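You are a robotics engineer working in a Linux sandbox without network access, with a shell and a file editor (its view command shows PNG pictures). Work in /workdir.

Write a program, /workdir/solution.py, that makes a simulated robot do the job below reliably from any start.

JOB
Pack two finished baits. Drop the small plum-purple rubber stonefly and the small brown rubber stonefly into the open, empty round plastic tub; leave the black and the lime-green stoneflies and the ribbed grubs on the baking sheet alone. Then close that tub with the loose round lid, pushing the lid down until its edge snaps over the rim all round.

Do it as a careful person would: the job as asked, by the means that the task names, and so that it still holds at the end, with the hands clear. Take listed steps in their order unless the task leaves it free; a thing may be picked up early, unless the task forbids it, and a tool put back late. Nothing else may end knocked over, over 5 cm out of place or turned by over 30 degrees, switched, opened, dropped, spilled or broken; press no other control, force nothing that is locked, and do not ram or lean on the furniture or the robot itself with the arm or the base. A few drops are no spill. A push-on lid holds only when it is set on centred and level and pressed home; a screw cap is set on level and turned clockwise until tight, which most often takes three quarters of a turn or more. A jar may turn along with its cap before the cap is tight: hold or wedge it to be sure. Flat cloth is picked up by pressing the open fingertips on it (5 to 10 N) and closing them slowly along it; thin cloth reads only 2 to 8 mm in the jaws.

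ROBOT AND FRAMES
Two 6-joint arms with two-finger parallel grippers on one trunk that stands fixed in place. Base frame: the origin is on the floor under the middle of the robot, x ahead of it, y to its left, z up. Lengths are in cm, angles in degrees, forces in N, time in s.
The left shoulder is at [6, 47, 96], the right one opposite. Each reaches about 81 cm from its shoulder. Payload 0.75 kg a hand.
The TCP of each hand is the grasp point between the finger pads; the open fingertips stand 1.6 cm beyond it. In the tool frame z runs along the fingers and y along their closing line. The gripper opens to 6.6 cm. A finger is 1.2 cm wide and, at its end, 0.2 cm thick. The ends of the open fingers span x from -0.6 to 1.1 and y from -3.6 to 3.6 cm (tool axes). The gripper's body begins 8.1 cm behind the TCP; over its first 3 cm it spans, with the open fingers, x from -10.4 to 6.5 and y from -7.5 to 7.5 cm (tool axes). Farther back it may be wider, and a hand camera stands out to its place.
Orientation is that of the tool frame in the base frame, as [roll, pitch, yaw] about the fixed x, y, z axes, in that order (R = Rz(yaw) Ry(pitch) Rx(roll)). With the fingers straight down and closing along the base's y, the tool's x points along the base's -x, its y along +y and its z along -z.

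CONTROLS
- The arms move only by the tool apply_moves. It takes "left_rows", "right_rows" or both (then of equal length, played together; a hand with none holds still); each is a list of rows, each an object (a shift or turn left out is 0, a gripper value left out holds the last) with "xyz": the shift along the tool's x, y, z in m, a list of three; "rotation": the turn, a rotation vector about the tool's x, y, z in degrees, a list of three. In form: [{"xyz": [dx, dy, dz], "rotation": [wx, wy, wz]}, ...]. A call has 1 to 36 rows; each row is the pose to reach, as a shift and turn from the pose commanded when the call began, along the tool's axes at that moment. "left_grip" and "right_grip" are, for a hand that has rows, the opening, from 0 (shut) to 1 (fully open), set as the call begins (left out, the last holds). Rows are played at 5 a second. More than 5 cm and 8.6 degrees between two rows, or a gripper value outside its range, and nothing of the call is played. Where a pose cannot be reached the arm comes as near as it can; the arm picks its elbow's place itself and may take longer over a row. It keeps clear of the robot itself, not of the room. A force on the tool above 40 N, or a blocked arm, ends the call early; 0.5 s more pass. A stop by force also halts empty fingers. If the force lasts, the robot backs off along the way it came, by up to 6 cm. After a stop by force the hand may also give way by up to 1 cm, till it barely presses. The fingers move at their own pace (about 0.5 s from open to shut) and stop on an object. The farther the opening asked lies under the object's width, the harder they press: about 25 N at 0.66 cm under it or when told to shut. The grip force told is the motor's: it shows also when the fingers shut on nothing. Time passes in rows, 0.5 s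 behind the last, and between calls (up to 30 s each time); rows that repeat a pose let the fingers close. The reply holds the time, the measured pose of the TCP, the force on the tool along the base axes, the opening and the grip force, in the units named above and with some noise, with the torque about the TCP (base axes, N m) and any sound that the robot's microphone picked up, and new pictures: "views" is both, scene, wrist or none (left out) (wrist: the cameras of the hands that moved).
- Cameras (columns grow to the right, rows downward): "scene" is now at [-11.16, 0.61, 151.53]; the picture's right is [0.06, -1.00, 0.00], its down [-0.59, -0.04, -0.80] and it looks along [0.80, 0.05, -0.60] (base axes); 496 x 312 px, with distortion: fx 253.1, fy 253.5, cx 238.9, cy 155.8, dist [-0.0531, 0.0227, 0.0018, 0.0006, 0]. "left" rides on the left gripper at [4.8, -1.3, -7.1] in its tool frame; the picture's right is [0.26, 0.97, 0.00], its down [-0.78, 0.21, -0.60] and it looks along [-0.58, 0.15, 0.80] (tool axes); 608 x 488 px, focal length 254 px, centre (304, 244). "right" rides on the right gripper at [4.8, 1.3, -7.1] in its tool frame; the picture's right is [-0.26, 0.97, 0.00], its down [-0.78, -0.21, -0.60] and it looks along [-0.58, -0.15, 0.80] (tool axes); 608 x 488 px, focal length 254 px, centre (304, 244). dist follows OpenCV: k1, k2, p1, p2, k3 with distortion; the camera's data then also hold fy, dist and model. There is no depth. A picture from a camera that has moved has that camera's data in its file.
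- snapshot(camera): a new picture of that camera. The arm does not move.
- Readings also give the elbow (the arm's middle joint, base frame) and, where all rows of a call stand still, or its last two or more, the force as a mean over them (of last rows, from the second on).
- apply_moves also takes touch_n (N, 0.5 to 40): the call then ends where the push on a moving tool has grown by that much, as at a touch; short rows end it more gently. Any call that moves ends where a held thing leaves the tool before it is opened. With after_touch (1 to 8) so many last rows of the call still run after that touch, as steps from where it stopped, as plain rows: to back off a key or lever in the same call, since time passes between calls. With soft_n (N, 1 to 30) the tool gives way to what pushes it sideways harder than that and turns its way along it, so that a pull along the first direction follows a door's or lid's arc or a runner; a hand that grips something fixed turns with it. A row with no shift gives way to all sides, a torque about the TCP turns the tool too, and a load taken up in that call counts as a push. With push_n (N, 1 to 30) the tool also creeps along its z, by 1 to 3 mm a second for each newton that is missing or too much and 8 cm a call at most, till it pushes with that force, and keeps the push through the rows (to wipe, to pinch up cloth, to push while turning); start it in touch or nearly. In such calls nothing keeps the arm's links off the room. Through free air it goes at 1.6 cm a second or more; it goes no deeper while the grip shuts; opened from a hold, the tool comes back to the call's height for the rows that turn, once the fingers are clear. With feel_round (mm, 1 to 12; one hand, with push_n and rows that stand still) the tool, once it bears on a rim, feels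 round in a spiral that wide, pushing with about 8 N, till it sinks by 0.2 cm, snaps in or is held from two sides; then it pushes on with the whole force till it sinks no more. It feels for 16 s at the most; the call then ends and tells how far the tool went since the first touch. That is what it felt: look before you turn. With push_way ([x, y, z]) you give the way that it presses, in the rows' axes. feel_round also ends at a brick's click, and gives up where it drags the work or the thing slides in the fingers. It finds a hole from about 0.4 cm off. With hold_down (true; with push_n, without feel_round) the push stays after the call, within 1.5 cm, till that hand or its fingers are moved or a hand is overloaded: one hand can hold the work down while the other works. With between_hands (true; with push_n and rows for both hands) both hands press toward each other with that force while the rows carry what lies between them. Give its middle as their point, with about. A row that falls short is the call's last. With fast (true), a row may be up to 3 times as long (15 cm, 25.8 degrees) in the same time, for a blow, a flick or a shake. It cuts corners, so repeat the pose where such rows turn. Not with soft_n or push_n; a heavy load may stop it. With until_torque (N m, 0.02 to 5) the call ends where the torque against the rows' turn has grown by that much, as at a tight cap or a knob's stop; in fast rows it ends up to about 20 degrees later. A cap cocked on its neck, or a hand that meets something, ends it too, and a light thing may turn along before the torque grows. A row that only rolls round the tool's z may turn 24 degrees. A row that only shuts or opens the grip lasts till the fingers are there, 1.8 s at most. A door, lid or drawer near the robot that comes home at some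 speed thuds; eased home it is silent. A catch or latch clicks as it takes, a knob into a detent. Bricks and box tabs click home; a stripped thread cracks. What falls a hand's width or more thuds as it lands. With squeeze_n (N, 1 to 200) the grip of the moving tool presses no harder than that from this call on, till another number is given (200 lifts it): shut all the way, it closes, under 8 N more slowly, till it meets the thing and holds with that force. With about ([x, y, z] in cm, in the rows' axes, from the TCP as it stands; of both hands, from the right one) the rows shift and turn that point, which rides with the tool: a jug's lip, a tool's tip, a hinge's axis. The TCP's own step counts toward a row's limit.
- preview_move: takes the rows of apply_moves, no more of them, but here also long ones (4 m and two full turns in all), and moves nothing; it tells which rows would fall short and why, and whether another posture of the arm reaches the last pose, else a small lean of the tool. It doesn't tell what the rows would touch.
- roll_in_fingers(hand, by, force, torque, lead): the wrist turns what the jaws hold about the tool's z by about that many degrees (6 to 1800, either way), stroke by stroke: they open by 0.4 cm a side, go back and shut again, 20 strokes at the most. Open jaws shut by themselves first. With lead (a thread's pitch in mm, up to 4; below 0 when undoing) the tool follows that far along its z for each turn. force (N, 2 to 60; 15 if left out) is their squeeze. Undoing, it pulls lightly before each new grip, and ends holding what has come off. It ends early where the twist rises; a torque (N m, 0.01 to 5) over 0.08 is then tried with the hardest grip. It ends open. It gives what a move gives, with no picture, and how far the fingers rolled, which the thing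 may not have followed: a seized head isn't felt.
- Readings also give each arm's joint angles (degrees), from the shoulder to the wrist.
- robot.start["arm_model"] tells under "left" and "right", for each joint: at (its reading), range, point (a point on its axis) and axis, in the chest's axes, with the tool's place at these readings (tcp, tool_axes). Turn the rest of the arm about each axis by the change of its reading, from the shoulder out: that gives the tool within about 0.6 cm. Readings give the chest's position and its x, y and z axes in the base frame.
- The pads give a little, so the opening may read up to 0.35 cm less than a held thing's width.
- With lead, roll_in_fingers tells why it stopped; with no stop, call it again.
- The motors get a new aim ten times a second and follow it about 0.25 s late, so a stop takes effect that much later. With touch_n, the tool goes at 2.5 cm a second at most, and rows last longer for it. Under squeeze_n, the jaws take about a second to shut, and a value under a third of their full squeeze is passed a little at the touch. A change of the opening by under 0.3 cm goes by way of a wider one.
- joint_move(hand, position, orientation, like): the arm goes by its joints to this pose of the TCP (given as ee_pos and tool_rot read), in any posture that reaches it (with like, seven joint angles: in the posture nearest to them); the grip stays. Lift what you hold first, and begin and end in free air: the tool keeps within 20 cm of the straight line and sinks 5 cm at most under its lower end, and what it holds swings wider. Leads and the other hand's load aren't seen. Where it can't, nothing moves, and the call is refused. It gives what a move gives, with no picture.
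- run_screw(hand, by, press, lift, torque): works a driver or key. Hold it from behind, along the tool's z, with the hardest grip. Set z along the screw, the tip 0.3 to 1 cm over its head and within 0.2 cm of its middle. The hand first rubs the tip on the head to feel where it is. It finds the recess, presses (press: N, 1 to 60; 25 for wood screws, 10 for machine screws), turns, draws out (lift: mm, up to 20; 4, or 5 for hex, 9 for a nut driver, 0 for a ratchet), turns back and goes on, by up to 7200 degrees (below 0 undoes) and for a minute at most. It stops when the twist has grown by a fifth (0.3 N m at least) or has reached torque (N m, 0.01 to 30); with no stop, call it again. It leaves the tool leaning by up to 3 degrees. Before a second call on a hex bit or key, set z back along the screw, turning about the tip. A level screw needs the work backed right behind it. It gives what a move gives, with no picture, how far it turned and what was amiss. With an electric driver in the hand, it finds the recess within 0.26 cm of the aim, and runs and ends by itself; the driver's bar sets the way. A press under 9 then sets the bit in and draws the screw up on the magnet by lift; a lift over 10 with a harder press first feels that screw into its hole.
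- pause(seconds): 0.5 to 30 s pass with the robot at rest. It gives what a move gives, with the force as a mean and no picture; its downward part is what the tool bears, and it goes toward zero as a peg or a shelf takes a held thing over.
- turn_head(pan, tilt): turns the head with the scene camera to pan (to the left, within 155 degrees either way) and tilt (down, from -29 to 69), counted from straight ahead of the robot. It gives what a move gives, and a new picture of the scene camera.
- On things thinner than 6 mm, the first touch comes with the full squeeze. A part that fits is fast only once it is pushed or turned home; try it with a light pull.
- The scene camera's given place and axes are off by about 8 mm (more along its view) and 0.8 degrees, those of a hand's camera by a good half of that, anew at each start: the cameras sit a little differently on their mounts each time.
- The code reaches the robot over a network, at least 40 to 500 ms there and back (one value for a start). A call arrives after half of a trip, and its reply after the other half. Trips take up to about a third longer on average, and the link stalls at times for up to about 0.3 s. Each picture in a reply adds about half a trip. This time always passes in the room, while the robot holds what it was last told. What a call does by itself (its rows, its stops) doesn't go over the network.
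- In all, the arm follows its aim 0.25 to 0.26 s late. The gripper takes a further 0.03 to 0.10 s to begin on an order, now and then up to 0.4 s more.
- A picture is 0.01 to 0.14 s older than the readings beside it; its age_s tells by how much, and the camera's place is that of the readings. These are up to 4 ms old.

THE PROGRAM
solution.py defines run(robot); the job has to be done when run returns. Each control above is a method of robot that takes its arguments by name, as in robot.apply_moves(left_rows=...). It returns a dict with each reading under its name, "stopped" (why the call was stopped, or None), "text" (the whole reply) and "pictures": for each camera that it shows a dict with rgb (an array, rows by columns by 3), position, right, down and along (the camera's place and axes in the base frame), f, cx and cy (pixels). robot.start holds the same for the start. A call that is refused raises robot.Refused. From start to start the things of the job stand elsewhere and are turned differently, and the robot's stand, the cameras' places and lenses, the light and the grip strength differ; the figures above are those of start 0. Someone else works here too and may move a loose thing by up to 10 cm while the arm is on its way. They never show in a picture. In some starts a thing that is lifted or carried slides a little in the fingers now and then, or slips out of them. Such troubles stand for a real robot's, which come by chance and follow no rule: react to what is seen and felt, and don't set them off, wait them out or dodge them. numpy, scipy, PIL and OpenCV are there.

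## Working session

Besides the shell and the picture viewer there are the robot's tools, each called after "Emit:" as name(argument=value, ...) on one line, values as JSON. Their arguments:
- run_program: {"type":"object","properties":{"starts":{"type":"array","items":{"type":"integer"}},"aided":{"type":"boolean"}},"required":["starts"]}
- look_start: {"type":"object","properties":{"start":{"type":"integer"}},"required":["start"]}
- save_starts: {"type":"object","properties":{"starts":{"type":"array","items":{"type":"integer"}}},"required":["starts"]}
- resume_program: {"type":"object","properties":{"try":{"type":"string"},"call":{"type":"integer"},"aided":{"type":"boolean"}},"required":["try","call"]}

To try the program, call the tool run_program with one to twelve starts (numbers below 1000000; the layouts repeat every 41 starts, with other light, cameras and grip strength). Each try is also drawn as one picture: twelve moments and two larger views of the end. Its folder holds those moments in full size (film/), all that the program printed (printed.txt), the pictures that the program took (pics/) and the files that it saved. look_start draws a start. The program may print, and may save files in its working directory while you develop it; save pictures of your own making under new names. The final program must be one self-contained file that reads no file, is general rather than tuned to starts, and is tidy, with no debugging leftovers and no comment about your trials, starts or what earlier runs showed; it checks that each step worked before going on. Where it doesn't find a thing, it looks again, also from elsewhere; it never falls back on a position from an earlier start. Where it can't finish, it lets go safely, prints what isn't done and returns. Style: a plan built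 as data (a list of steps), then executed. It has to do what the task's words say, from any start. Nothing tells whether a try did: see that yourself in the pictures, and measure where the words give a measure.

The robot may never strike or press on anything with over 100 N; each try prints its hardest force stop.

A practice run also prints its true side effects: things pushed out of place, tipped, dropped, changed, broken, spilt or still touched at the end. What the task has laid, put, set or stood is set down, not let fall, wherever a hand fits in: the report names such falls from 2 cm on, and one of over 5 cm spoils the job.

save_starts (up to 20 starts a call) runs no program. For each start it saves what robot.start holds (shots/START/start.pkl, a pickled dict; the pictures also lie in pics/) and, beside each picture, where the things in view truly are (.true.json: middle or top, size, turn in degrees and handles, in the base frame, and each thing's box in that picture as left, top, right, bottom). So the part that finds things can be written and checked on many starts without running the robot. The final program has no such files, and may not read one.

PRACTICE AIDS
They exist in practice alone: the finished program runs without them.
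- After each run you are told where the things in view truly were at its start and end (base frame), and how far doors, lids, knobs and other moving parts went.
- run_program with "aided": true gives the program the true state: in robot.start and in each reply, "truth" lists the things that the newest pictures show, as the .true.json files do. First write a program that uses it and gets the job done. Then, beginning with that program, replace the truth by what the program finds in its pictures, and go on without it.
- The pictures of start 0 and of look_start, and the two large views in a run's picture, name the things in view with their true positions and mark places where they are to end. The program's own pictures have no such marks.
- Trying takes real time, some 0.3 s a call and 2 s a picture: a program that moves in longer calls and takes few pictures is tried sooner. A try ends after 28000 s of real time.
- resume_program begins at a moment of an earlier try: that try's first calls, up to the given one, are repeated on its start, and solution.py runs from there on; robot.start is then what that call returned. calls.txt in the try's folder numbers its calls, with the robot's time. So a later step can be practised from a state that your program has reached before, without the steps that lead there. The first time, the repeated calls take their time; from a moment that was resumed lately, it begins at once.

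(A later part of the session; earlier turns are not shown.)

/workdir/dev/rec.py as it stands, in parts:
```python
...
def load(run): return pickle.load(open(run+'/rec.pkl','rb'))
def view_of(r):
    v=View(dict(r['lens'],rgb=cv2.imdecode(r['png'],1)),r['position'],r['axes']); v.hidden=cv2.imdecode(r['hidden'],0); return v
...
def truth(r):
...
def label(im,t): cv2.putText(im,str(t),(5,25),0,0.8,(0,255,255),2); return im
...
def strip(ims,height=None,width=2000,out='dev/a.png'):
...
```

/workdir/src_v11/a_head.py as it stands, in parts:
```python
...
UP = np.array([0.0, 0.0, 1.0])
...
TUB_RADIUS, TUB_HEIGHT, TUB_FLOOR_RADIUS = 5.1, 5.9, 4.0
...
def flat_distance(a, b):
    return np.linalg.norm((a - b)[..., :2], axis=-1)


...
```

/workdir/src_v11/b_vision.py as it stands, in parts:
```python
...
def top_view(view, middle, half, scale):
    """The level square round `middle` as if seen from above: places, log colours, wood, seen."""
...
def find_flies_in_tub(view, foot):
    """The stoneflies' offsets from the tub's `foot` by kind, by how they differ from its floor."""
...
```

```bash
cd /workdir && python3 - <<'E'
import sys; sys.path.insert(0,'/workdir/dev')
from rec import *
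import glob
ims=[]; stats=[]
for run in sorted(glob.glob('runs/05[5-8]*')):
    for r in load(run):
        if r['f']!='find_flies_in_tub': continue
        T=truth(r)
        if 'tub' not in T or T['tub'].get('tilt'): continue
        inside={k for k in('plum','brown') if k in T and flat_distance(np.array(T[k]['centre']),np.array(T['tub']['centre']))<4.5}
        v=view_of(r); foot=r['args'][0]; got=set(find_flies_in_tub(v,foot))
        places, top, _, seen = top_view(v, foot + 0.7 * UP, TUB_FLOOR_RADIUS, 10)
        floor = seen & (flat_distance(places, foot) < TUB_FLOOR_RADIUS - 0.2)
        red, green, blue = (top[floor] - np.median(top[floor], axis=0)).T
        n=(((red - green > 0.3) & (blue > green - 0.05)).sum(),((green - blue > 0.13) & (green < -0.1)).sum())
        stats.append(('plum' in inside,'brown' in inside,*n))
        if got!=inside or ('brown' in inside and n[1]<50) or ('brown' not in inside and n[1]>12):
            print(run,r['n'],inside,got,n)
            _,top,_,_=top_view(v,foot+0.7*UP,6,25); ims.append(label(np.ascontiguousarray(np.clip(np.exp(top)-5,0,255).astype(np.uint8)[...,::-1]),'%s %d'%(run[14:],r['n'])))
s=np.array(stats)
for k in(0,1): print(k,'in',np.percentile(s[s[:,k]==1,2+k],[0,5,25,50,100]),'out',np.percentile(s[s[:,k]==0,2+k],[50,90,100]))
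strip(ims)
E
```

```text
runs/055_start24 75 {'plum', 'brown'} {'plum'} (np.int64(226), np.int64(5))
runs/058_start84 58 {'plum', 'brown'} {'brown'} (np.int64(13), np.int64(155))
runs/058_start89 57 {'plum', 'brown'} {'plum'} (np.int64(137), np.int64(16))
0 in [ 13.   147.5  200.75 211.   249.  ] out [0. 0. 0.]
1 in [  5.   74.2 111.5 135.  173. ] out [0. 0. 0.]
```

View /workdir/dev/a.png

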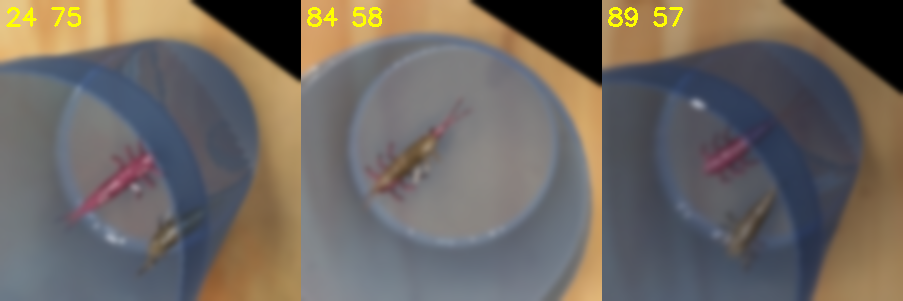

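```bash
cd /workdir && cat > dev/t_intub.py <<'E'
import sys; sys.path.insert(0,'/workdir/dev')
from rec import *
import glob
from scipy.ndimage import median_filter
if not os.path.exists('dev/intub.pkl') or 'new' in sys.argv:
    C=[]
    for run in sorted(glob.glob('runs/02[89]*')+glob.glob('runs/03[01]*')+glob.glob('runs/0[5-9]*')):
        if not os.path.exists(run+'/rec.pkl'): continue
        for r in load(run):
            if r['f']!='find_flies_in_tub': continue
            T=truth(r)
            if 'tub' not in T or T['tub'].get('tilt'): continue
            inside={k for k in('plum','brown') if k in T and flat_distance(np.array(T[k]['centre']),np.array(T['tub']['centre']))<4.5}
            foot=r['args'][0]; places,top,_,seen=top_view(view_of(r),foot+0.7*UP,6,10)
            C.append((run[5:],r['n'],inside,flat_distance(places,foot),top,seen))
    pickle.dump(C,open('dev/intub.pkl','wb'))
C=pickle.load(open('dev/intub.pkl','rb')); print(len(C))
for mode,R,tp,tb,tg in(('g',3.8,.3,.13,-.1),('g',4.3,.3,.13,-.1),('g',4.6,.3,.13,-.1),('g',4.3,.22,.1,0.0),('g',4.3,.22,.13,0.1),('g',4.3,.18,.16,0.3),('l',4.3,.22,.1,0.0),('l',4.3,.18,.13,0.1)):
    S=[]
    for run,n,inside,away,top,seen in C:
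        floor=seen&(away<R)
        base=np.median(top[floor],axis=0) if mode=='g' else cv2.medianBlur((top*40).astype(np.uint8),25)[floor]/40+1/80
        red,green,blue=(top[floor]-base).T
        S.append(('plum' in inside,'brown' in inside,((red-green>tp)&(blue>green-0.05)).sum(),((green-blue>tb)&(green<tg)).sum()))
    s=np.array(S); print(mode,R,tp,tb,tg,*['%s in %s out %s'%('pb'[k],np.sort(s[s[:,k]==1,2+k])[:5],np.sort(s[s[:,k]==0,2+k])[-4:]) for k in(0,1)])
E
python3 dev/t_intub.py new
```

```text
223
g 3.8 0.3 0.13 -0.1 p in [ 0  0 13 47 53] out [ 0  5 20 45] b in [0 0 0 5 8] out [64 67 67 89]
g 4.3 0.3 0.13 -0.1 p in [ 0  0 14 48 50] out [ 3 29 38 62] b in [ 0  1  1 12 19] out [42 46 48 52]
g 4.6 0.3 0.13 -0.1 p in [ 0  0 13 47 48] out [ 7 42 47 71] b in [ 2  2 16 17 21] out [121 124 125 127]
g 4.3 0.22 0.1 0.0 p in [ 0  0 43 83 83] out [ 15  43  80 111] b in [ 0  8  8 34 59] out [275 278 289 315]
g 4.3 0.22 0.13 0.1 p in [ 0  0 43 83 83] out [ 15  43  80 111] b in [ 0  4 11 30 99] out [199 200 205 208]
g 4.3 0.18 0.16 0.3 p in [  0   0  70  99 105] out [ 19  59 101 130] b in [ 0  3 10 22 82] out [699 706 706 721]
l 4.3 0.22 0.1 0.0 p in [ 0  0 22 34 61] out [ 55  76 111 128] b in [ 0  7 17 39 58] out [46 54 61 87]
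l 4.3 0.18 0.13 0.1 p in [ 0  0 36 54 77] out [ 95 104 142 164] b in [ 0  5 12 33 71] out [23 29 29 54]
```

```bash
cd /workdir && cat >> dev/t_intub.py <<'E'
ims=[]
for run,n,inside,away,top,seen in C:
    floor=seen&(away<3.8); red,green,blue=(top[floor]-np.median(top[floor],axis=0)).T
    p,b=((red-green>.3)&(blue>green-0.05)).sum(),((green-blue>.13)&(green<-.1)).sum()
    if ('plum' in inside)!=(p>30) or ('brown' in inside)!=(b>30) or ('plum' not in inside and p>3) or ('brown' not in inside and b>3):
        im=cv2.resize(np.clip(np.exp(top)-5,0,255).astype(np.uint8)[...,::-1],None,fx=2,fy=2); cv2.circle(im,(121,121),76,(0,255,0),1)
        cv2.putText(im,'%s %d %s p%d b%d'%(run.replace('_start','/'),n,''.join(k[0] for k in inside),p,b),(2,14),0,0.5,(0,255,255),1); ims.append(im)
strip(ims)
E
python3 dev/t_intub.py >/dev/null
```

```text
(no output)
```

View /workdir/dev/a.png

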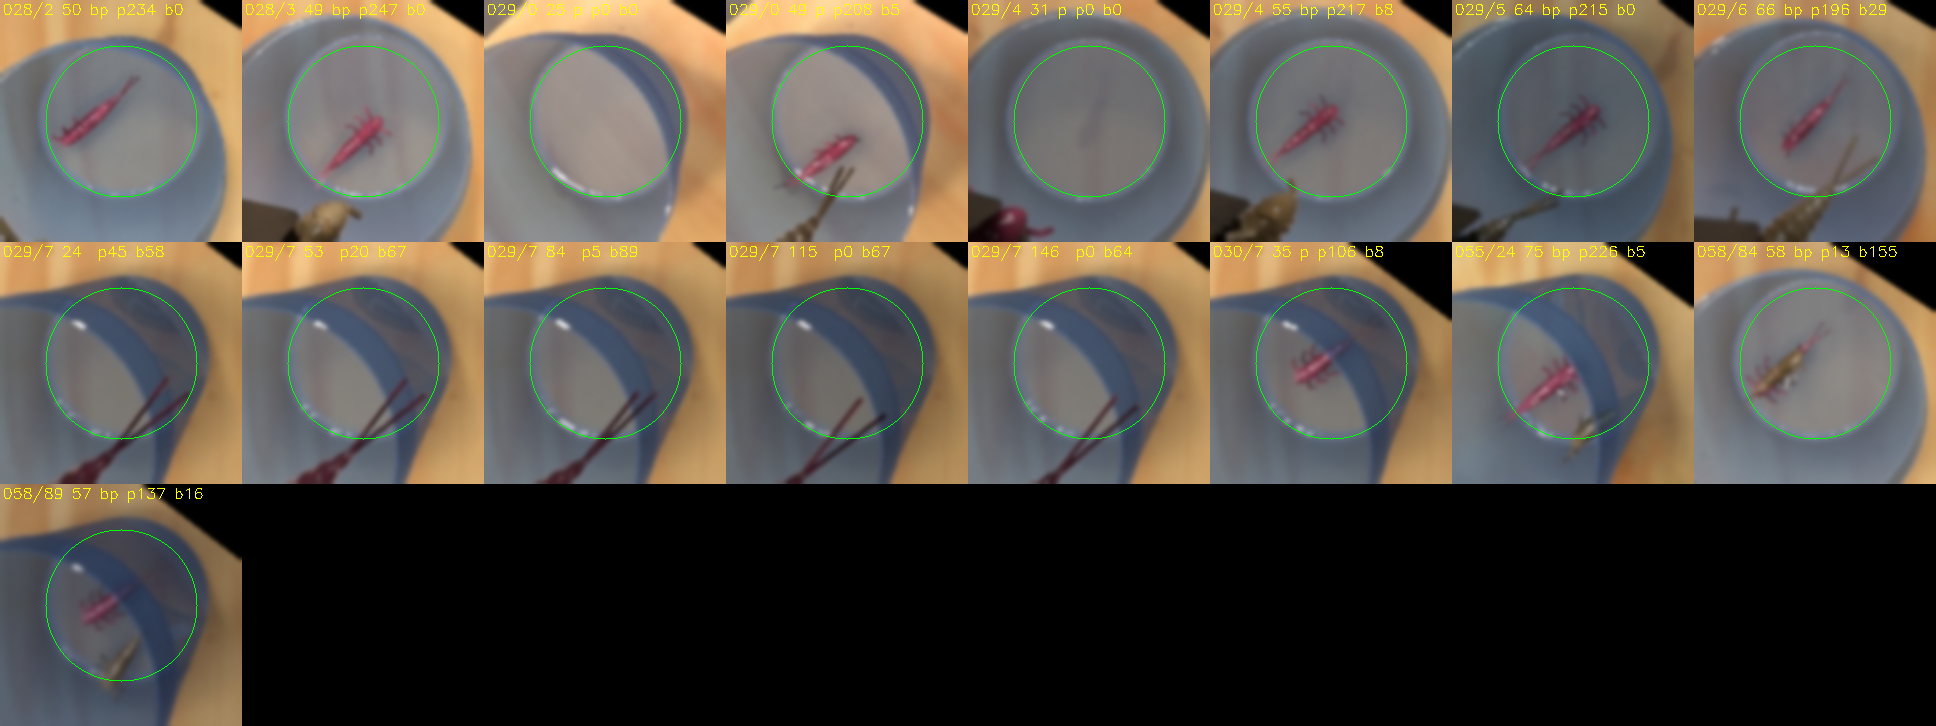

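```bash
cd /workdir && sed -i "s|            foot=r\['args'\]\[0\]; places|            if r['opening']<1.5: continue\n            foot=r['args'][0]; places|" dev/t_intub.py && python3 dev/t_intub.py new
```

```text
204
g 3.8 0.3 0.13 -0.1 p in [13 47 53 57 73] out [0 0 0 0] b in [ 5 16 72 90 94] out [0 0 0 8]
g 4.3 0.3 0.13 -0.1 p in [14 48 50 57 75] out [0 0 0 0] b in [12 19 77 84 98] out [32 33 36 36]
g 4.6 0.3 0.13 -0.1 p in [13 47 48 57 75] out [0 0 0 0] b in [ 17  21  73  96 103] out [121 124 125 127]
g 4.3 0.22 0.1 0.0 p in [ 43  83  83  90 100] out [0 0 0 0] b in [ 59  64 123 129 133] out [ 47  48  49 101]
g 4.3 0.22 0.13 0.1 p in [ 43  83  83  90 100] out [0 0 0 0] b in [ 99 102 114 116 120] out [39 51 53 71]
g 4.3 0.18 0.16 0.3 p in [ 70  99 105 113 114] out [0 0 0 0] b in [ 92  99 101 105 115] out [ 39  98 220 551]
l 4.3 0.22 0.1 0.0 p in [22 34 61 64 90] out [ 0  0  0 31] b in [ 58  66  83 128 133] out [ 4  5  5 11]
l 4.3 0.18 0.13 0.1 p in [ 36  54  77  79 100] out [  0   0   1 104] b in [ 71  74 113 120 122] out [3 5 6 6]
```

```bash
cd /workdir; wc -l src/*.py; cat src/a_head.py src/b_vision.py
```

```text
  149 src/a_head.py
  332 src/b_vision.py
  276 src/c_arm.py
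  612 src/d_job.py
   47 src/e_plan.py
   87 src/z_debug.py
 1503 total
"""Pack the plum and the brown stonefly into the open tub and snap its lid on.

The lid is wider than the jaws, so it is slid over the bench's front edge, pinched
there, hooked over the tub's far rim, let down and pressed until it snaps.
Lengths are in cm, angles in degrees, and places in the robot's base frame.
"""
from collections import Counter, namedtuple
from itertools import product

import cv2
import numpy as np
from scipy.ndimage import gaussian_filter, gaussian_filter1d, map_coordinates
from scipy.spatial.transform import Rotation

UP = np.array([0.0, 0.0, 1.0])
BENCH = 94.0  # height datum of the bench top; each hand is levelled against it by sight

# Round things, as convex parts, each given by the (radius, height) of its circles.
LID = (((5.7, 0.0), (5.7, 0.2)), ((5.6, 0.2), (5.49, 1.2)))
TUB = (((4.24, 0.36), (4.99, 4.86)), ((5.1, 4.86), (5.1, 5.9)))
LID_RADIUS, LID_HEIGHT, SKIRT_RADIUS, SEAT_HEIGHT = 5.7, 1.2, 5.4, 5.1
TUB_RADIUS, TUB_HEIGHT, TUB_FLOOR_RADIUS = 5.1, 5.9, 4.0

# The hand, in its tool frame.
JAW = 6.6
TIP = np.array([0.4, 0.0, 1.6])  # middle between the fingers' ends
CAMERA = {"left": np.array([4.8, -1.3, -7.1]), "right": np.array([4.8, 1.3, -7.1])}
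TIP_X = (0.94, -0.09)  # corners of a finger's end
FLARE = (0.195, 0.5, -0.18)  # growth per cm behind the end: camera side, outward, far side

# The arms: six joints each, with the elbow above and a ball wrist.
SHOULDER = {"left": np.array([6.0, 47.0, 96.0]), "right": np.array([6.0, -47.0, 96.0])}
JOINT_SIGNS = {"left": np.array([-1, 1, 1, -1, 1, -1]), "right": np.ones(6)}
JOINT_LOW = np.array([-170, -100, 17, -170, -100, -170])
JOINT_HIGH = np.array([170, 67, 160, 170, 123, 170])
UPPER_ARM, FOREARM, ELBOW_OFFSET = 30.59, 30.0, 11.23
HAND = np.array([0.0, 0.0, 20.0])  # from the wrist to the TCP
# Degrees by which a joint trails its command, rising and falling: unloaded, and per cm of lever.
TRAIL = np.array([[-0.11, -0.53, -0.05, -0.18, -0.27, -0.13], [0.14, 0.05, 0.82, 0.14, 0.23, 0.2]])
TRAIL_BY_LEVER = np.array([[0, 0.017, 0, 0.08, 0.065, 0], [0, 0.052, 0, 0.08, 0.065, 0]])
STIFFNESS, LIGHT_TOUCH = 16.0, 11.0  # N per cm; N, as read with the joints' friction
EASY_REACH = 57.0  # of the wrist, with the elbow well bent
PARK = np.array([24.0, 0.0, 20.0])  # from the shoulder
TRAVEL_HEIGHT = BENCH + 18

WORK_MIDDLE, WORK_RADIUS = np.array([45.0, 0.0, BENCH]), 45.0  # what the arms reach
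SEARCH_RADIUS, SEARCH_LOOKS = 40.0, 12  # round the tub
LOOK_DISTANCE, LEANS = 11.0, range(0, 51, 5)
FLY_OPENING, RELEASE_OPENING, FLY_SQUEEZE = 3.0, 1.6, 15
GRASP_SKEWS = (0, 0, 30, -30)  # off the fly's length, from one grasp to the next
HELD = (0.15, 1.6)  # the openings at which a fly or the lid is in the jaws
SLIDE_OPENING, PRESS_OPENING = 2.6, 0.4
NEAR_EDGE = 11.0
BRINK, BRINK_SLACK = 1.5, 0.8  # how far the lid's middle stays on the bench when it hangs over
BITE = 1.9  # of the fingertips over the lid's edge: it can droop, but not swing out
PINCH_PITCH, HOOK_TILT = 5, 21
# The lid's far skirt by the tub's rim: gap beyond it, height over it, cm a row.
HOOKING = ((1.1, 1.5, 2.5), (1.1, -0.55, 0.7), (-0.2, -0.55, 0.3))
# The lower fingertip by the tub's rim: gap before it, height over it, the hand's pitch.
LOWERING = ((-0.6, 1.3, 29), (0.4, 0.9, 35), (1.4, 0.8, 41), (2.4, 0.7, 46), (4.2, 0.6, 50))
LOOSE_OPENING = 3.6
LEVEL = 3.5  # the most that a seated lid seems to tilt
STRAY = 3.0  # the farthest that the tub may be left from its place
PRESS_FORCES = (13, 15, 17)
ATTEMPTS = 5  # at each step


class Trouble(Exception):
    """A step did not work; the plan says where to take the job up again."""


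class Refusal(Trouble):
    """The robot refused a call and did not move."""


# ---------------------------------------------------------------- geometry

def unit(v):
    return np.asarray(v, float) / np.linalg.norm(v)


def flat(v):
    return np.array([v[0], v[1], 0.0])


def flat_distance(a, b):
    return np.linalg.norm((a - b)[..., :2], axis=-1)


def at_height(p, z):
    return np.array([p[0], p[1], z])


def heading(yaw):
    return np.array([np.cos(np.radians(yaw)), np.sin(np.radians(yaw)), 0.0])


def bearing(v):
    return np.degrees(np.arctan2(v[1], v[0]))


def wrap(angle, period=360.0):
    return (angle + period / 2) % period - period / 2


def turn(vector):
    return Rotation.from_rotvec(vector, degrees=True).as_matrix()


def turn_vector(matrix):
    return Rotation.from_matrix(matrix).as_rotvec(degrees=True)


def tilt_to(axis):
    """The least rotation that takes the upright to `axis`."""
    about = np.cross(UP, axis)
    sine = np.linalg.norm(about)
    return turn(about * np.degrees(np.arctan2(sine, axis[2])) / max(sine, 1e-9))


def about_y(angle):
    c, s = np.cos(np.radians(angle)), np.sin(np.radians(angle))
    return np.array([[c, 0, s], [0, 1, 0], [-s, 0, c]])


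def about_z(angle):
    c, s = np.cos(np.radians(angle)), np.sin(np.radians(angle))
    return np.array([[c, -s, 0], [s, c, 0], [0, 0, 1]])


def pointing(yaw, lean, roll=0.0):
    """Tool axes with the fingers leaning from straight down toward `yaw`."""
    return about_z(yaw) @ about_y(180 - lean) @ about_z(roll)


def circles(shape, count):
    a = np.linspace(0, 2 * np.pi, count, endpoint=False)
    return np.concatenate([np.c_[r * np.cos(a), r * np.sin(a), np.full(count, z)]
                           for r, z in shape])


def grid(*axes):
    return np.stack(np.meshgrid(*axes, indexing="ij"), -1).reshape(-1, len(axes))


def span(half, step):
    return np.arange(-half, half + step / 2, step)


# ---------------------------------------------------------------- pictures

Round = namedtuple("Round", "foot axis support")  # support: share of the outline seen
Fly = namedtuple("Fly", "kind place yaw score inland")  # inland: a shift clear of an edge
Edge = namedtuple("Edge", "point inward")


def sample(image, uv):
    return map_coordinates(image, [uv[..., 1], uv[..., 0]], order=1, mode="nearest")


def ramp(x, low, high):
    return np.clip((x - low) / (high - low), 0, 1)


def disc(diameter):
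    size = int(diameter) // 2 * 2 + 1
    return cv2.getStructuringElement(cv2.MORPH_ELLIPSE, (size, size))


class View:
    """A picture with its camera; `hidden` marks the pixels that the hand covers."""

    def __init__(self, picture, position=None, axes=None):
        self.lens = picture
        self.position = np.array(picture["position"] if position is None else position, float)
        self.axes = camera_axes(picture) if axes is None else axes
        self.rgb = picture["rgb"].astype(np.float32)
        self.smooth = cv2.GaussianBlur(self.rgb, (0, 0), 0.8)
        red, blue = self.smooth[..., 0], self.smooth[..., 2]
        self.warmth = (red - blue) / (red + blue + 20)
        self.value = self.smooth.max(2)
        self.blue = blue
        wood = (self.warmth > 0.13) & (self.value > 120)
        self.wood_warmth = np.median(self.warmth[wood]) if wood.any() else 0.3
        self.wood_value = np.percentile(self.value[wood], 70) if wood.any() else 220.0
        self.wood = ramp(self.warmth / self.wood_warmth, 0.35, 0.65) * ramp(
            self.value / self.wood_value, 0.25, 0.4)
        self.hidden = np.zeros(self.value.shape, np.uint8)

    def project(self, points):
        """Pixels of the points; those behind the camera land far outside the picture."""
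        local = (np.asarray(points, float) - self.position) @ self.axes
        depth = np.maximum(local[..., 2], 0.05)
        x, y = local[..., 0] / depth, local[..., 1] / depth
        if self.lens.get("dist") is not None:
            k1, k2, p1, p2, k3 = self.lens["dist"]
            r2 = np.minimum(x * x + y * y, 3.0)
            gain = 1 + r2 * (k1 + r2 * (k2 + r2 * k3))
            x, y = (x * gain + 2 * p1 * x * y + p2 * (r2 + 2 * x * x),
                    y * gain + p1 * (r2 + 2 * y * y) + 2 * p2 * x * y)
        return np.stack([self.lens["cx"] + self.lens["f"] * x,
                         self.lens["cy"] + self.lens.get("fy", self.lens["f"]) * y], -1)

    def sees(self, uv):
        rows, columns = self.value.shape
        inside = ((uv > 2) & (uv < [columns - 3, rows - 3])).all(-1)
        return inside & (sample(self.hidden.astype(np.float32), uv) < 0.01)

    def hide(self, points):
        """Marks the convex hull of the points as covered."""
        uv = np.clip(self.project(points), -5000, 5000).astype(np.int32)
        mask = cv2.fillConvexPoly(np.zeros_like(self.hidden), cv2.convexHull(uv), 1)
        self.hidden |= cv2.dilate(mask, disc(7))

    def level_by(self, thing):
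        """Turns the camera about the foot of `thing` so that this stands upright."""
        rotation = tilt_to(thing.axis).T
        self.position = thing.foot + rotation @ (self.position - thing.foot)
        self.axes = rotation @ self.axes


def camera_axes(picture):
    return np.column_stack([picture["right"], picture["down"], picture["along"]])


def finger_corners(side, opening, back):
    """A finger's outline: from `back` cm behind its end, round the end, and back."""
    near = np.array([TIP_X[0], side * opening / 2, TIP[2]])
    far = np.array([TIP_X[1], side * opening / 2, TIP[2]])
    return np.array([near + back * np.array([FLARE[0], side * FLARE[1], -1]), near,
                     far, far + back * np.array([FLARE[2], 0, -1])])


def mount_offset(view, opening):
    """How far a hand camera truly sits from its given place, judged by the fingers' edges.

    `view` is in the tool frame. Returns the offset and the contrast that it explains.
    """
    points, ahead = [], []
    for side in (-1, 1):
        corners = finger_corners(side, opening, 1.5)[::side]
        for (a, b), t in product(zip(corners, corners[1:]), np.linspace(0.1, 0.9, 8)):
            points.append(a + (b - a) * t)
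            ahead.append(a + (b - a) * (t + 0.01))
    shade = np.log(view.rgb.max(2) + 15)
    best = np.zeros(3)
    for half, step, gap in ((1.6, 0.2, 4.0), (0.3, 0.06, 1.5), (0.08, 0.02, 1.0)):
        offsets = best + grid(*[span(half, step)] * 3)
        uv = view.project(np.array(points) - offsets[:, None])
        along = view.project(np.array(ahead) - offsets[:, None]) - uv
        out = along[..., ::-1] * [-gap, gap] / np.linalg.norm(along, axis=-1, keepdims=True)
        blurred = gaussian_filter(shade, gap / 2)
        contrast = np.tanh((sample(blurred, uv + out) - sample(blurred, uv - out)) / 0.9).mean(1)
        best = offsets[contrast.argmax()]
    return best, contrast.max()


def spot_round(view, shape, feet):
    """The foot among `feet` at which `shape` best stands out from bare wood, and its score."""
    directions = circles(((1, 0),), 20)[:, :2]
    uv = view.project(feet[:, None] + circles(shape[0][:1] + shape[-1][-1:], 24))
    outline = np.take_along_axis(uv, (uv @ directions.T).argmax(1)[..., None], 1)
    middle = outline.mean(1, keepdims=True)

    def ring(scale):
        pixels = middle + scale * (outline - middle)
        return pixels, view.sees(pixels)

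    def mean(image, scale):
        pixels, seen = ring(scale)
        return (sample(image, pixels) * seen).sum(1) / (seen.sum(1) + 1.5)

    plastic = (1 - view.wood) * ramp(view.value / view.wood_value, 0.18, 0.3)
    if shape is TUB:
        colour = plastic * ramp(view.blue / view.wood_value, 0.95, 0.75) * ramp(
            view.warmth / view.wood_warmth, 0.25, -0.05)
    else:
        colour = plastic * ramp(view.blue / view.wood_value, 0.5, 0.8)
    score = (mean(colour, 0.87) * (mean(plastic, 0.6) + mean(plastic, 0.3)) / 2
             * (mean(view.wood, 1.17) + mean(view.wood, 1.35)) / 2)
    return feet[score.argmax()], score.max()


def hull_samples(view, body):
    """Points of `body` evenly spaced round its outline in the picture, with the normals there."""
    uv = np.clip(view.project(body), -3000, 3000).astype(np.float32)
    order = cv2.convexHull(uv, returnPoints=False)[:, 0]
    order = np.r_[order, order[0]]
    sides = np.diff(uv[order], axis=0)
    lengths = np.linalg.norm(sides, axis=1)
    way = np.r_[0, np.cumsum(lengths)]
    steps = (np.arange(160) + 0.5) / 160 * way[-1]
    k = np.searchsorted(way, steps) - 1
    share = ((steps - way[k]) / lengths[k])[:, None]
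    return (body[order[k]] * (1 - share) + body[order[k + 1]] * share,
            sides[k, ::-1] * [1, -1] / lengths[k, None])


def contours(view, shape, foot, axis):
    """Points on the outline of `shape` and on its parts' near upper edges, with their normals."""
    def sampled(rings):
        return hull_samples(view, foot + circles(rings, 90) @ tilt_to(axis).T)

    hulls = [sampled(part) for part in shape]
    points, normals = (np.vstack(column) for column in zip(*hulls))
    beyond = view.project(points) + 0.3 * normals
    outer = np.all([(beyond @ n.T - (view.project(p) * n).sum(1)).max(1) > 0 for p, n in hulls], 0)
    edges = [(points[outer], normals[outer])]
    for part in shape:
        points, normals = (column[::2] for column in sampled(part[-1:]))
        near = ((points - foot - part[-1][1] * axis) * (view.position - points)).sum(1) > 0
        edges.append((points[near], normals[near]))
    return (np.vstack(column) for column in zip(*edges))


def edge_profiles(view, uv, normals, steps):
    """At `steps` pixels along each normal: the change of colour, and how like an outline it is."""
    lines = uv[:, None] + steps[:, None] * normals[:, None]
    inner, outer = lines - normals[:, None], lines + normals[:, None]
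    change = np.linalg.norm([sample(plane, outer) - sample(plane, inner)
                             for plane in view.smooth.transpose(2, 0, 1)], axis=0)
    inner, outer = 3 * inner - 2 * lines, 3 * outer - 2 * lines
    return change, (np.tanh(change / 35) * view.sees(inner) * view.sees(outer)
                    * (1 - 0.8 * sample(view.wood, inner)) * (0.7 + 0.3 * sample(view.wood, outer)))


def doubt(sideways, height, tilt):
    """The five ways in which a standing thing may be off: rows of a shift and a turn."""
    return np.eye(5, 6) * [sideways, sideways, height, tilt, tilt, 0]


def fit_round(view, shape, guess, doubts, pivot=None):
    """Fits the pose of `shape` to its outline: first by a narrowing search, then finely.

    The rows of `doubts` tell how far the `guess` may be off; their turns are about `pivot`.
    """
    pivot, random = guess.foot if pivot is None else pivot, np.random.default_rng(0)
    offset, spread, support = np.zeros(5), np.eye(5), 0.0  # in units of the doubts

    def moved(offset):
        shift, rotation = offset @ doubts[:, :3], turn(offset @ doubts[:, 3:])
        return pivot + shift + rotation @ (guess.foot - pivot), rotation @ guess.axis

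    for searching in [True] * 7 + [False] * 4:
        points, normals = contours(view, shape, *moved(offset))
        uv = view.project(points)
        motions = [row[:3] + np.radians(np.cross(row[3:], points - pivot)) for row in doubts]
        slopes = np.column_stack([((view.project(points + 0.01 * motion) - uv) * normals).sum(1)
                                  for motion in motions]) * 100
        rows = np.arange(len(uv))
        if searching:
            trials = random.multivariate_normal(np.zeros(5), spread, 2000)
            shifts = np.clip(trials @ slopes.T, -40, 40)
            reach = np.ceil(abs(shifts).max())
            likeness = edge_profiles(view, uv, normals, span(reach, 0.5))[1]
            likeness = gaussian_filter1d(likeness, 0.5 + 0.5 * shifts.std(), axis=1)
            score = likeness[rows, np.round(2 * (shifts + reach)).astype(int)].mean(1)
            best = trials[np.argsort(score - 0.003 * ((offset + trials) ** 2).sum(1))[-60:]]
            offset, spread = offset + best.mean(0), 1.5 * np.cov(best.T)
        else:
            steps = span(2.5, 0.1)
            change, likeness = edge_profiles(view, uv, normals, steps)
            crest = (change > np.roll(change, 1, 1)) & (change >= np.roll(change, -1, 1))
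            likeness = likeness * crest * (abs(steps) < 2.45)
            peak = (likeness / (1 + (steps / 2) ** 2)).argmax(1)
            gaps, found = steps[peak], likeness[rows, peak]
            weighted = slopes.T * found / (1 + (gaps / 0.7) ** 2) / 2
            offset = offset + np.linalg.solve(weighted @ slopes + np.eye(5), weighted @ gaps - offset)
            support = np.mean((found > 0.25) & (abs(gaps) < 1.0))
    return Round(*moved(offset), support)


def find_round(view, shape, near, radius, height_doubt, tilt_doubt):
    """The lid or the tub within `radius` of the foot point `near`, or None."""
    offsets = grid(span(radius, 1.0), span(radius, 1.0), [0.0])
    foot, score = spot_round(view, shape, near + offsets[np.hypot(*offsets.T[:2]) <= radius])
    if score < 0.15:
        return None
    found = fit_round(view, shape, Round(foot, UP, 1.0), doubt(0.8, height_doubt, tilt_doubt))
    return found if found.support > 0.3 else None


def fit_held_lid(view, guess, hand):
    """The lid in the fingers of the `hand`, where it may have drooped or swung aside."""
    sideways, across, along = hand.axes.T
    doubts = np.zeros((5, 6))
    doubts[:3, :3] = 0.25 * sideways, 0.08 * across, 0.15 * along
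    doubts[3:, 3:] = 5 * sideways, along
    ahead = unit(along - (along @ guess.axis) * guess.axis)
    pivot = guess.foot - LID_RADIUS * ahead + LID_HEIGHT / 2 * guess.axis
    return fit_round(view, LID, guess, doubts, pivot)


def find_front_edge(view, near, yaws, farthest):
    """The nearest line on the robot's side of `near` at which the lit bench top ends."""
    shade = np.log(cv2.GaussianBlur(view.rgb[..., 0], (0, 0), 0.6) + 10)
    distances, sideways = np.arange(-1, farthest, 0.1), span(24, 1.0)
    best = None
    for yaw in yaws:
        inward, along = heading(yaw), heading(yaw + 90)
        uv = view.project(near - distances[:, None, None] * inward + sideways[:, None] * along)
        light, wood, seen = sample(shade, uv), sample(view.wood, uv), view.sees(uv)
        seen = seen[:-8] & seen[8:]
        lit = wood * (light > np.log(0.7 * view.wood_value))
        drop = np.clip(light[:-8] - light[8:], -0.3, 0.3) * lit[:-8] * seen
        strength = drop.sum(1) / (seen.sum(1) + 10)
        weight = np.convolve(strength, np.ones(7) / 7, "same") * (1 - distances[4:-4] / 80)
        k = weight.argmax()
        if strength[k] > 0.035 and (best is None or weight[k] > best[0]):
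            best = weight[k], Edge(near - distances[k + 4] * inward, inward)


def top_view(view, middle, half, scale):
    """The level square round `middle` as if seen from above: places, log colours, wood, seen."""
    axis = span(half, 1 / scale)
    places = (middle + grid(axis, axis, [0.0])).reshape(len(axis), -1, 3)
    uv = np.clip(view.project(places), -10, 2000).astype(np.float32)
    colours, wood = (cv2.remap(image.astype(np.float32), uv, None, cv2.INTER_LINEAR)
                     for image in (view.rgb, view.wood))
    return places, np.log(cv2.GaussianBlur(colours, (0, 0), scale / 10) + 5), wood, view.sees(uv)


def match_oval(image, yaw, scale):
    """How like a fly's oval along `yaw` the image is at each place, and how strongly so."""
    axis = np.arange(-int(2.4 * scale), int(2.4 * scale) + 1) / scale
    along, across = (grid(axis, axis) @ about_z(yaw)[:2, :2]).T.reshape(2, len(axis), -1)
    window = ramp(np.hypot(along / 2.4, across / 1.5), 1.0, 0.8)
    window /= window.sum()
    oval = ramp(np.hypot(along / 1.5, across / 0.55), 1.3, 0.6)
    oval -= (window * oval).sum()
    oval_spread, joint = (window * oval ** 2).sum(), cv2.filter2D(image, -1, window * oval)
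    spread = cv2.filter2D(image ** 2, -1, window) - cv2.filter2D(image, -1, window) ** 2
    return joint / np.sqrt((abs(spread) + 1e-3) * oval_spread), joint / oval_spread


def closed(image, diameter):
    """The image with its dark spots filled in, where they are narrower than `diameter`."""
    return cv2.morphologyEx(image, cv2.MORPH_CLOSE, disc(diameter))


def find_flies(view, middle, half, least=0.6):
    """The stoneflies within `half` of `middle`: dark, grainy ovals amid bare wood."""
    scale, yaws = min(10, 150 / half), np.arange(0, 180, 10)
    places, top, wood, seen = top_view(view, middle + 0.4 * UP, half + 2, scale)
    light, bench = top[..., :2].mean(2) * seen, closed(wood * seen, 2.6 * scale)
    dark = (closed(light, 2.6 * scale) - light) * bench * seen
    detail = dark - cv2.GaussianBlur(dark, (0, 0), scale / 5)
    likeness, depth = np.stack([match_oval(dark, yaw, scale) for yaw in yaws], 1)
    scores = likeness * ramp(depth, 0.05, 0.35)
    best, flies = scores.max(0) * (seen & (flat_distance(places, middle) < half)), []
    for row, column in np.argwhere((best > least) & (best == cv2.dilate(best, disc(3 * scale)))):
        place = at_height(places[row, column], middle[2])
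        away = flat_distance(places, place)
        if seen[away < 2].mean() < 0.7:
            continue
        core, ring = seen & (away < 0.5), seen & (abs(away - 1.8) < 0.3)
        bare = ring & (wood > 0.5) & (dark < dark[core].mean() / 2)
        score = (best[row, column] * ramp(detail[seen & (away < 1)].std(), 0.005, 0.045)
                 * ramp(bare.sum() / ring.sum(), 0.45, 0.65))
        if score > least:
            red, green, blue = np.median(top[bare], axis=0) - top[core].mean(0)
            kind = "plum" if green - (red + blue) / 2 > 0.22 * green else "brown"
            beyond = ring & (bench < 0.5)
            overlap = 1 - np.cos(np.pi * beyond.sum() / ring.sum())
            inland = overlap * flat((place - places[beyond]).mean(0)) if beyond.any() else 0 * UP
            flies.append(Fly(kind, place, yaws[scores[:, row, column].argmax()], score, inland))
    return flies


def find_flies_in_tub(view, foot):
    """The stoneflies' offsets from the tub's `foot` by kind, by how they differ from its floor."""
    places, top, _, seen = top_view(view, foot + 0.7 * UP, TUB_FLOOR_RADIUS, 10)
    floor = seen & (flat_distance(places, foot) < TUB_FLOOR_RADIUS - 0.2)
    if not floor.any():
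        return {}
    red, green, blue = (top[floor] - np.median(top[floor], axis=0)).T
    patches = {"plum": (red - green > 0.3) & (blue > green - 0.05),
               "brown": (green - blue > 0.13) & (green < -0.1)}
    return {kind: places[floor][patch].mean(0) - foot for kind, patch in patches.items()
            if patch.sum() > 30}
```

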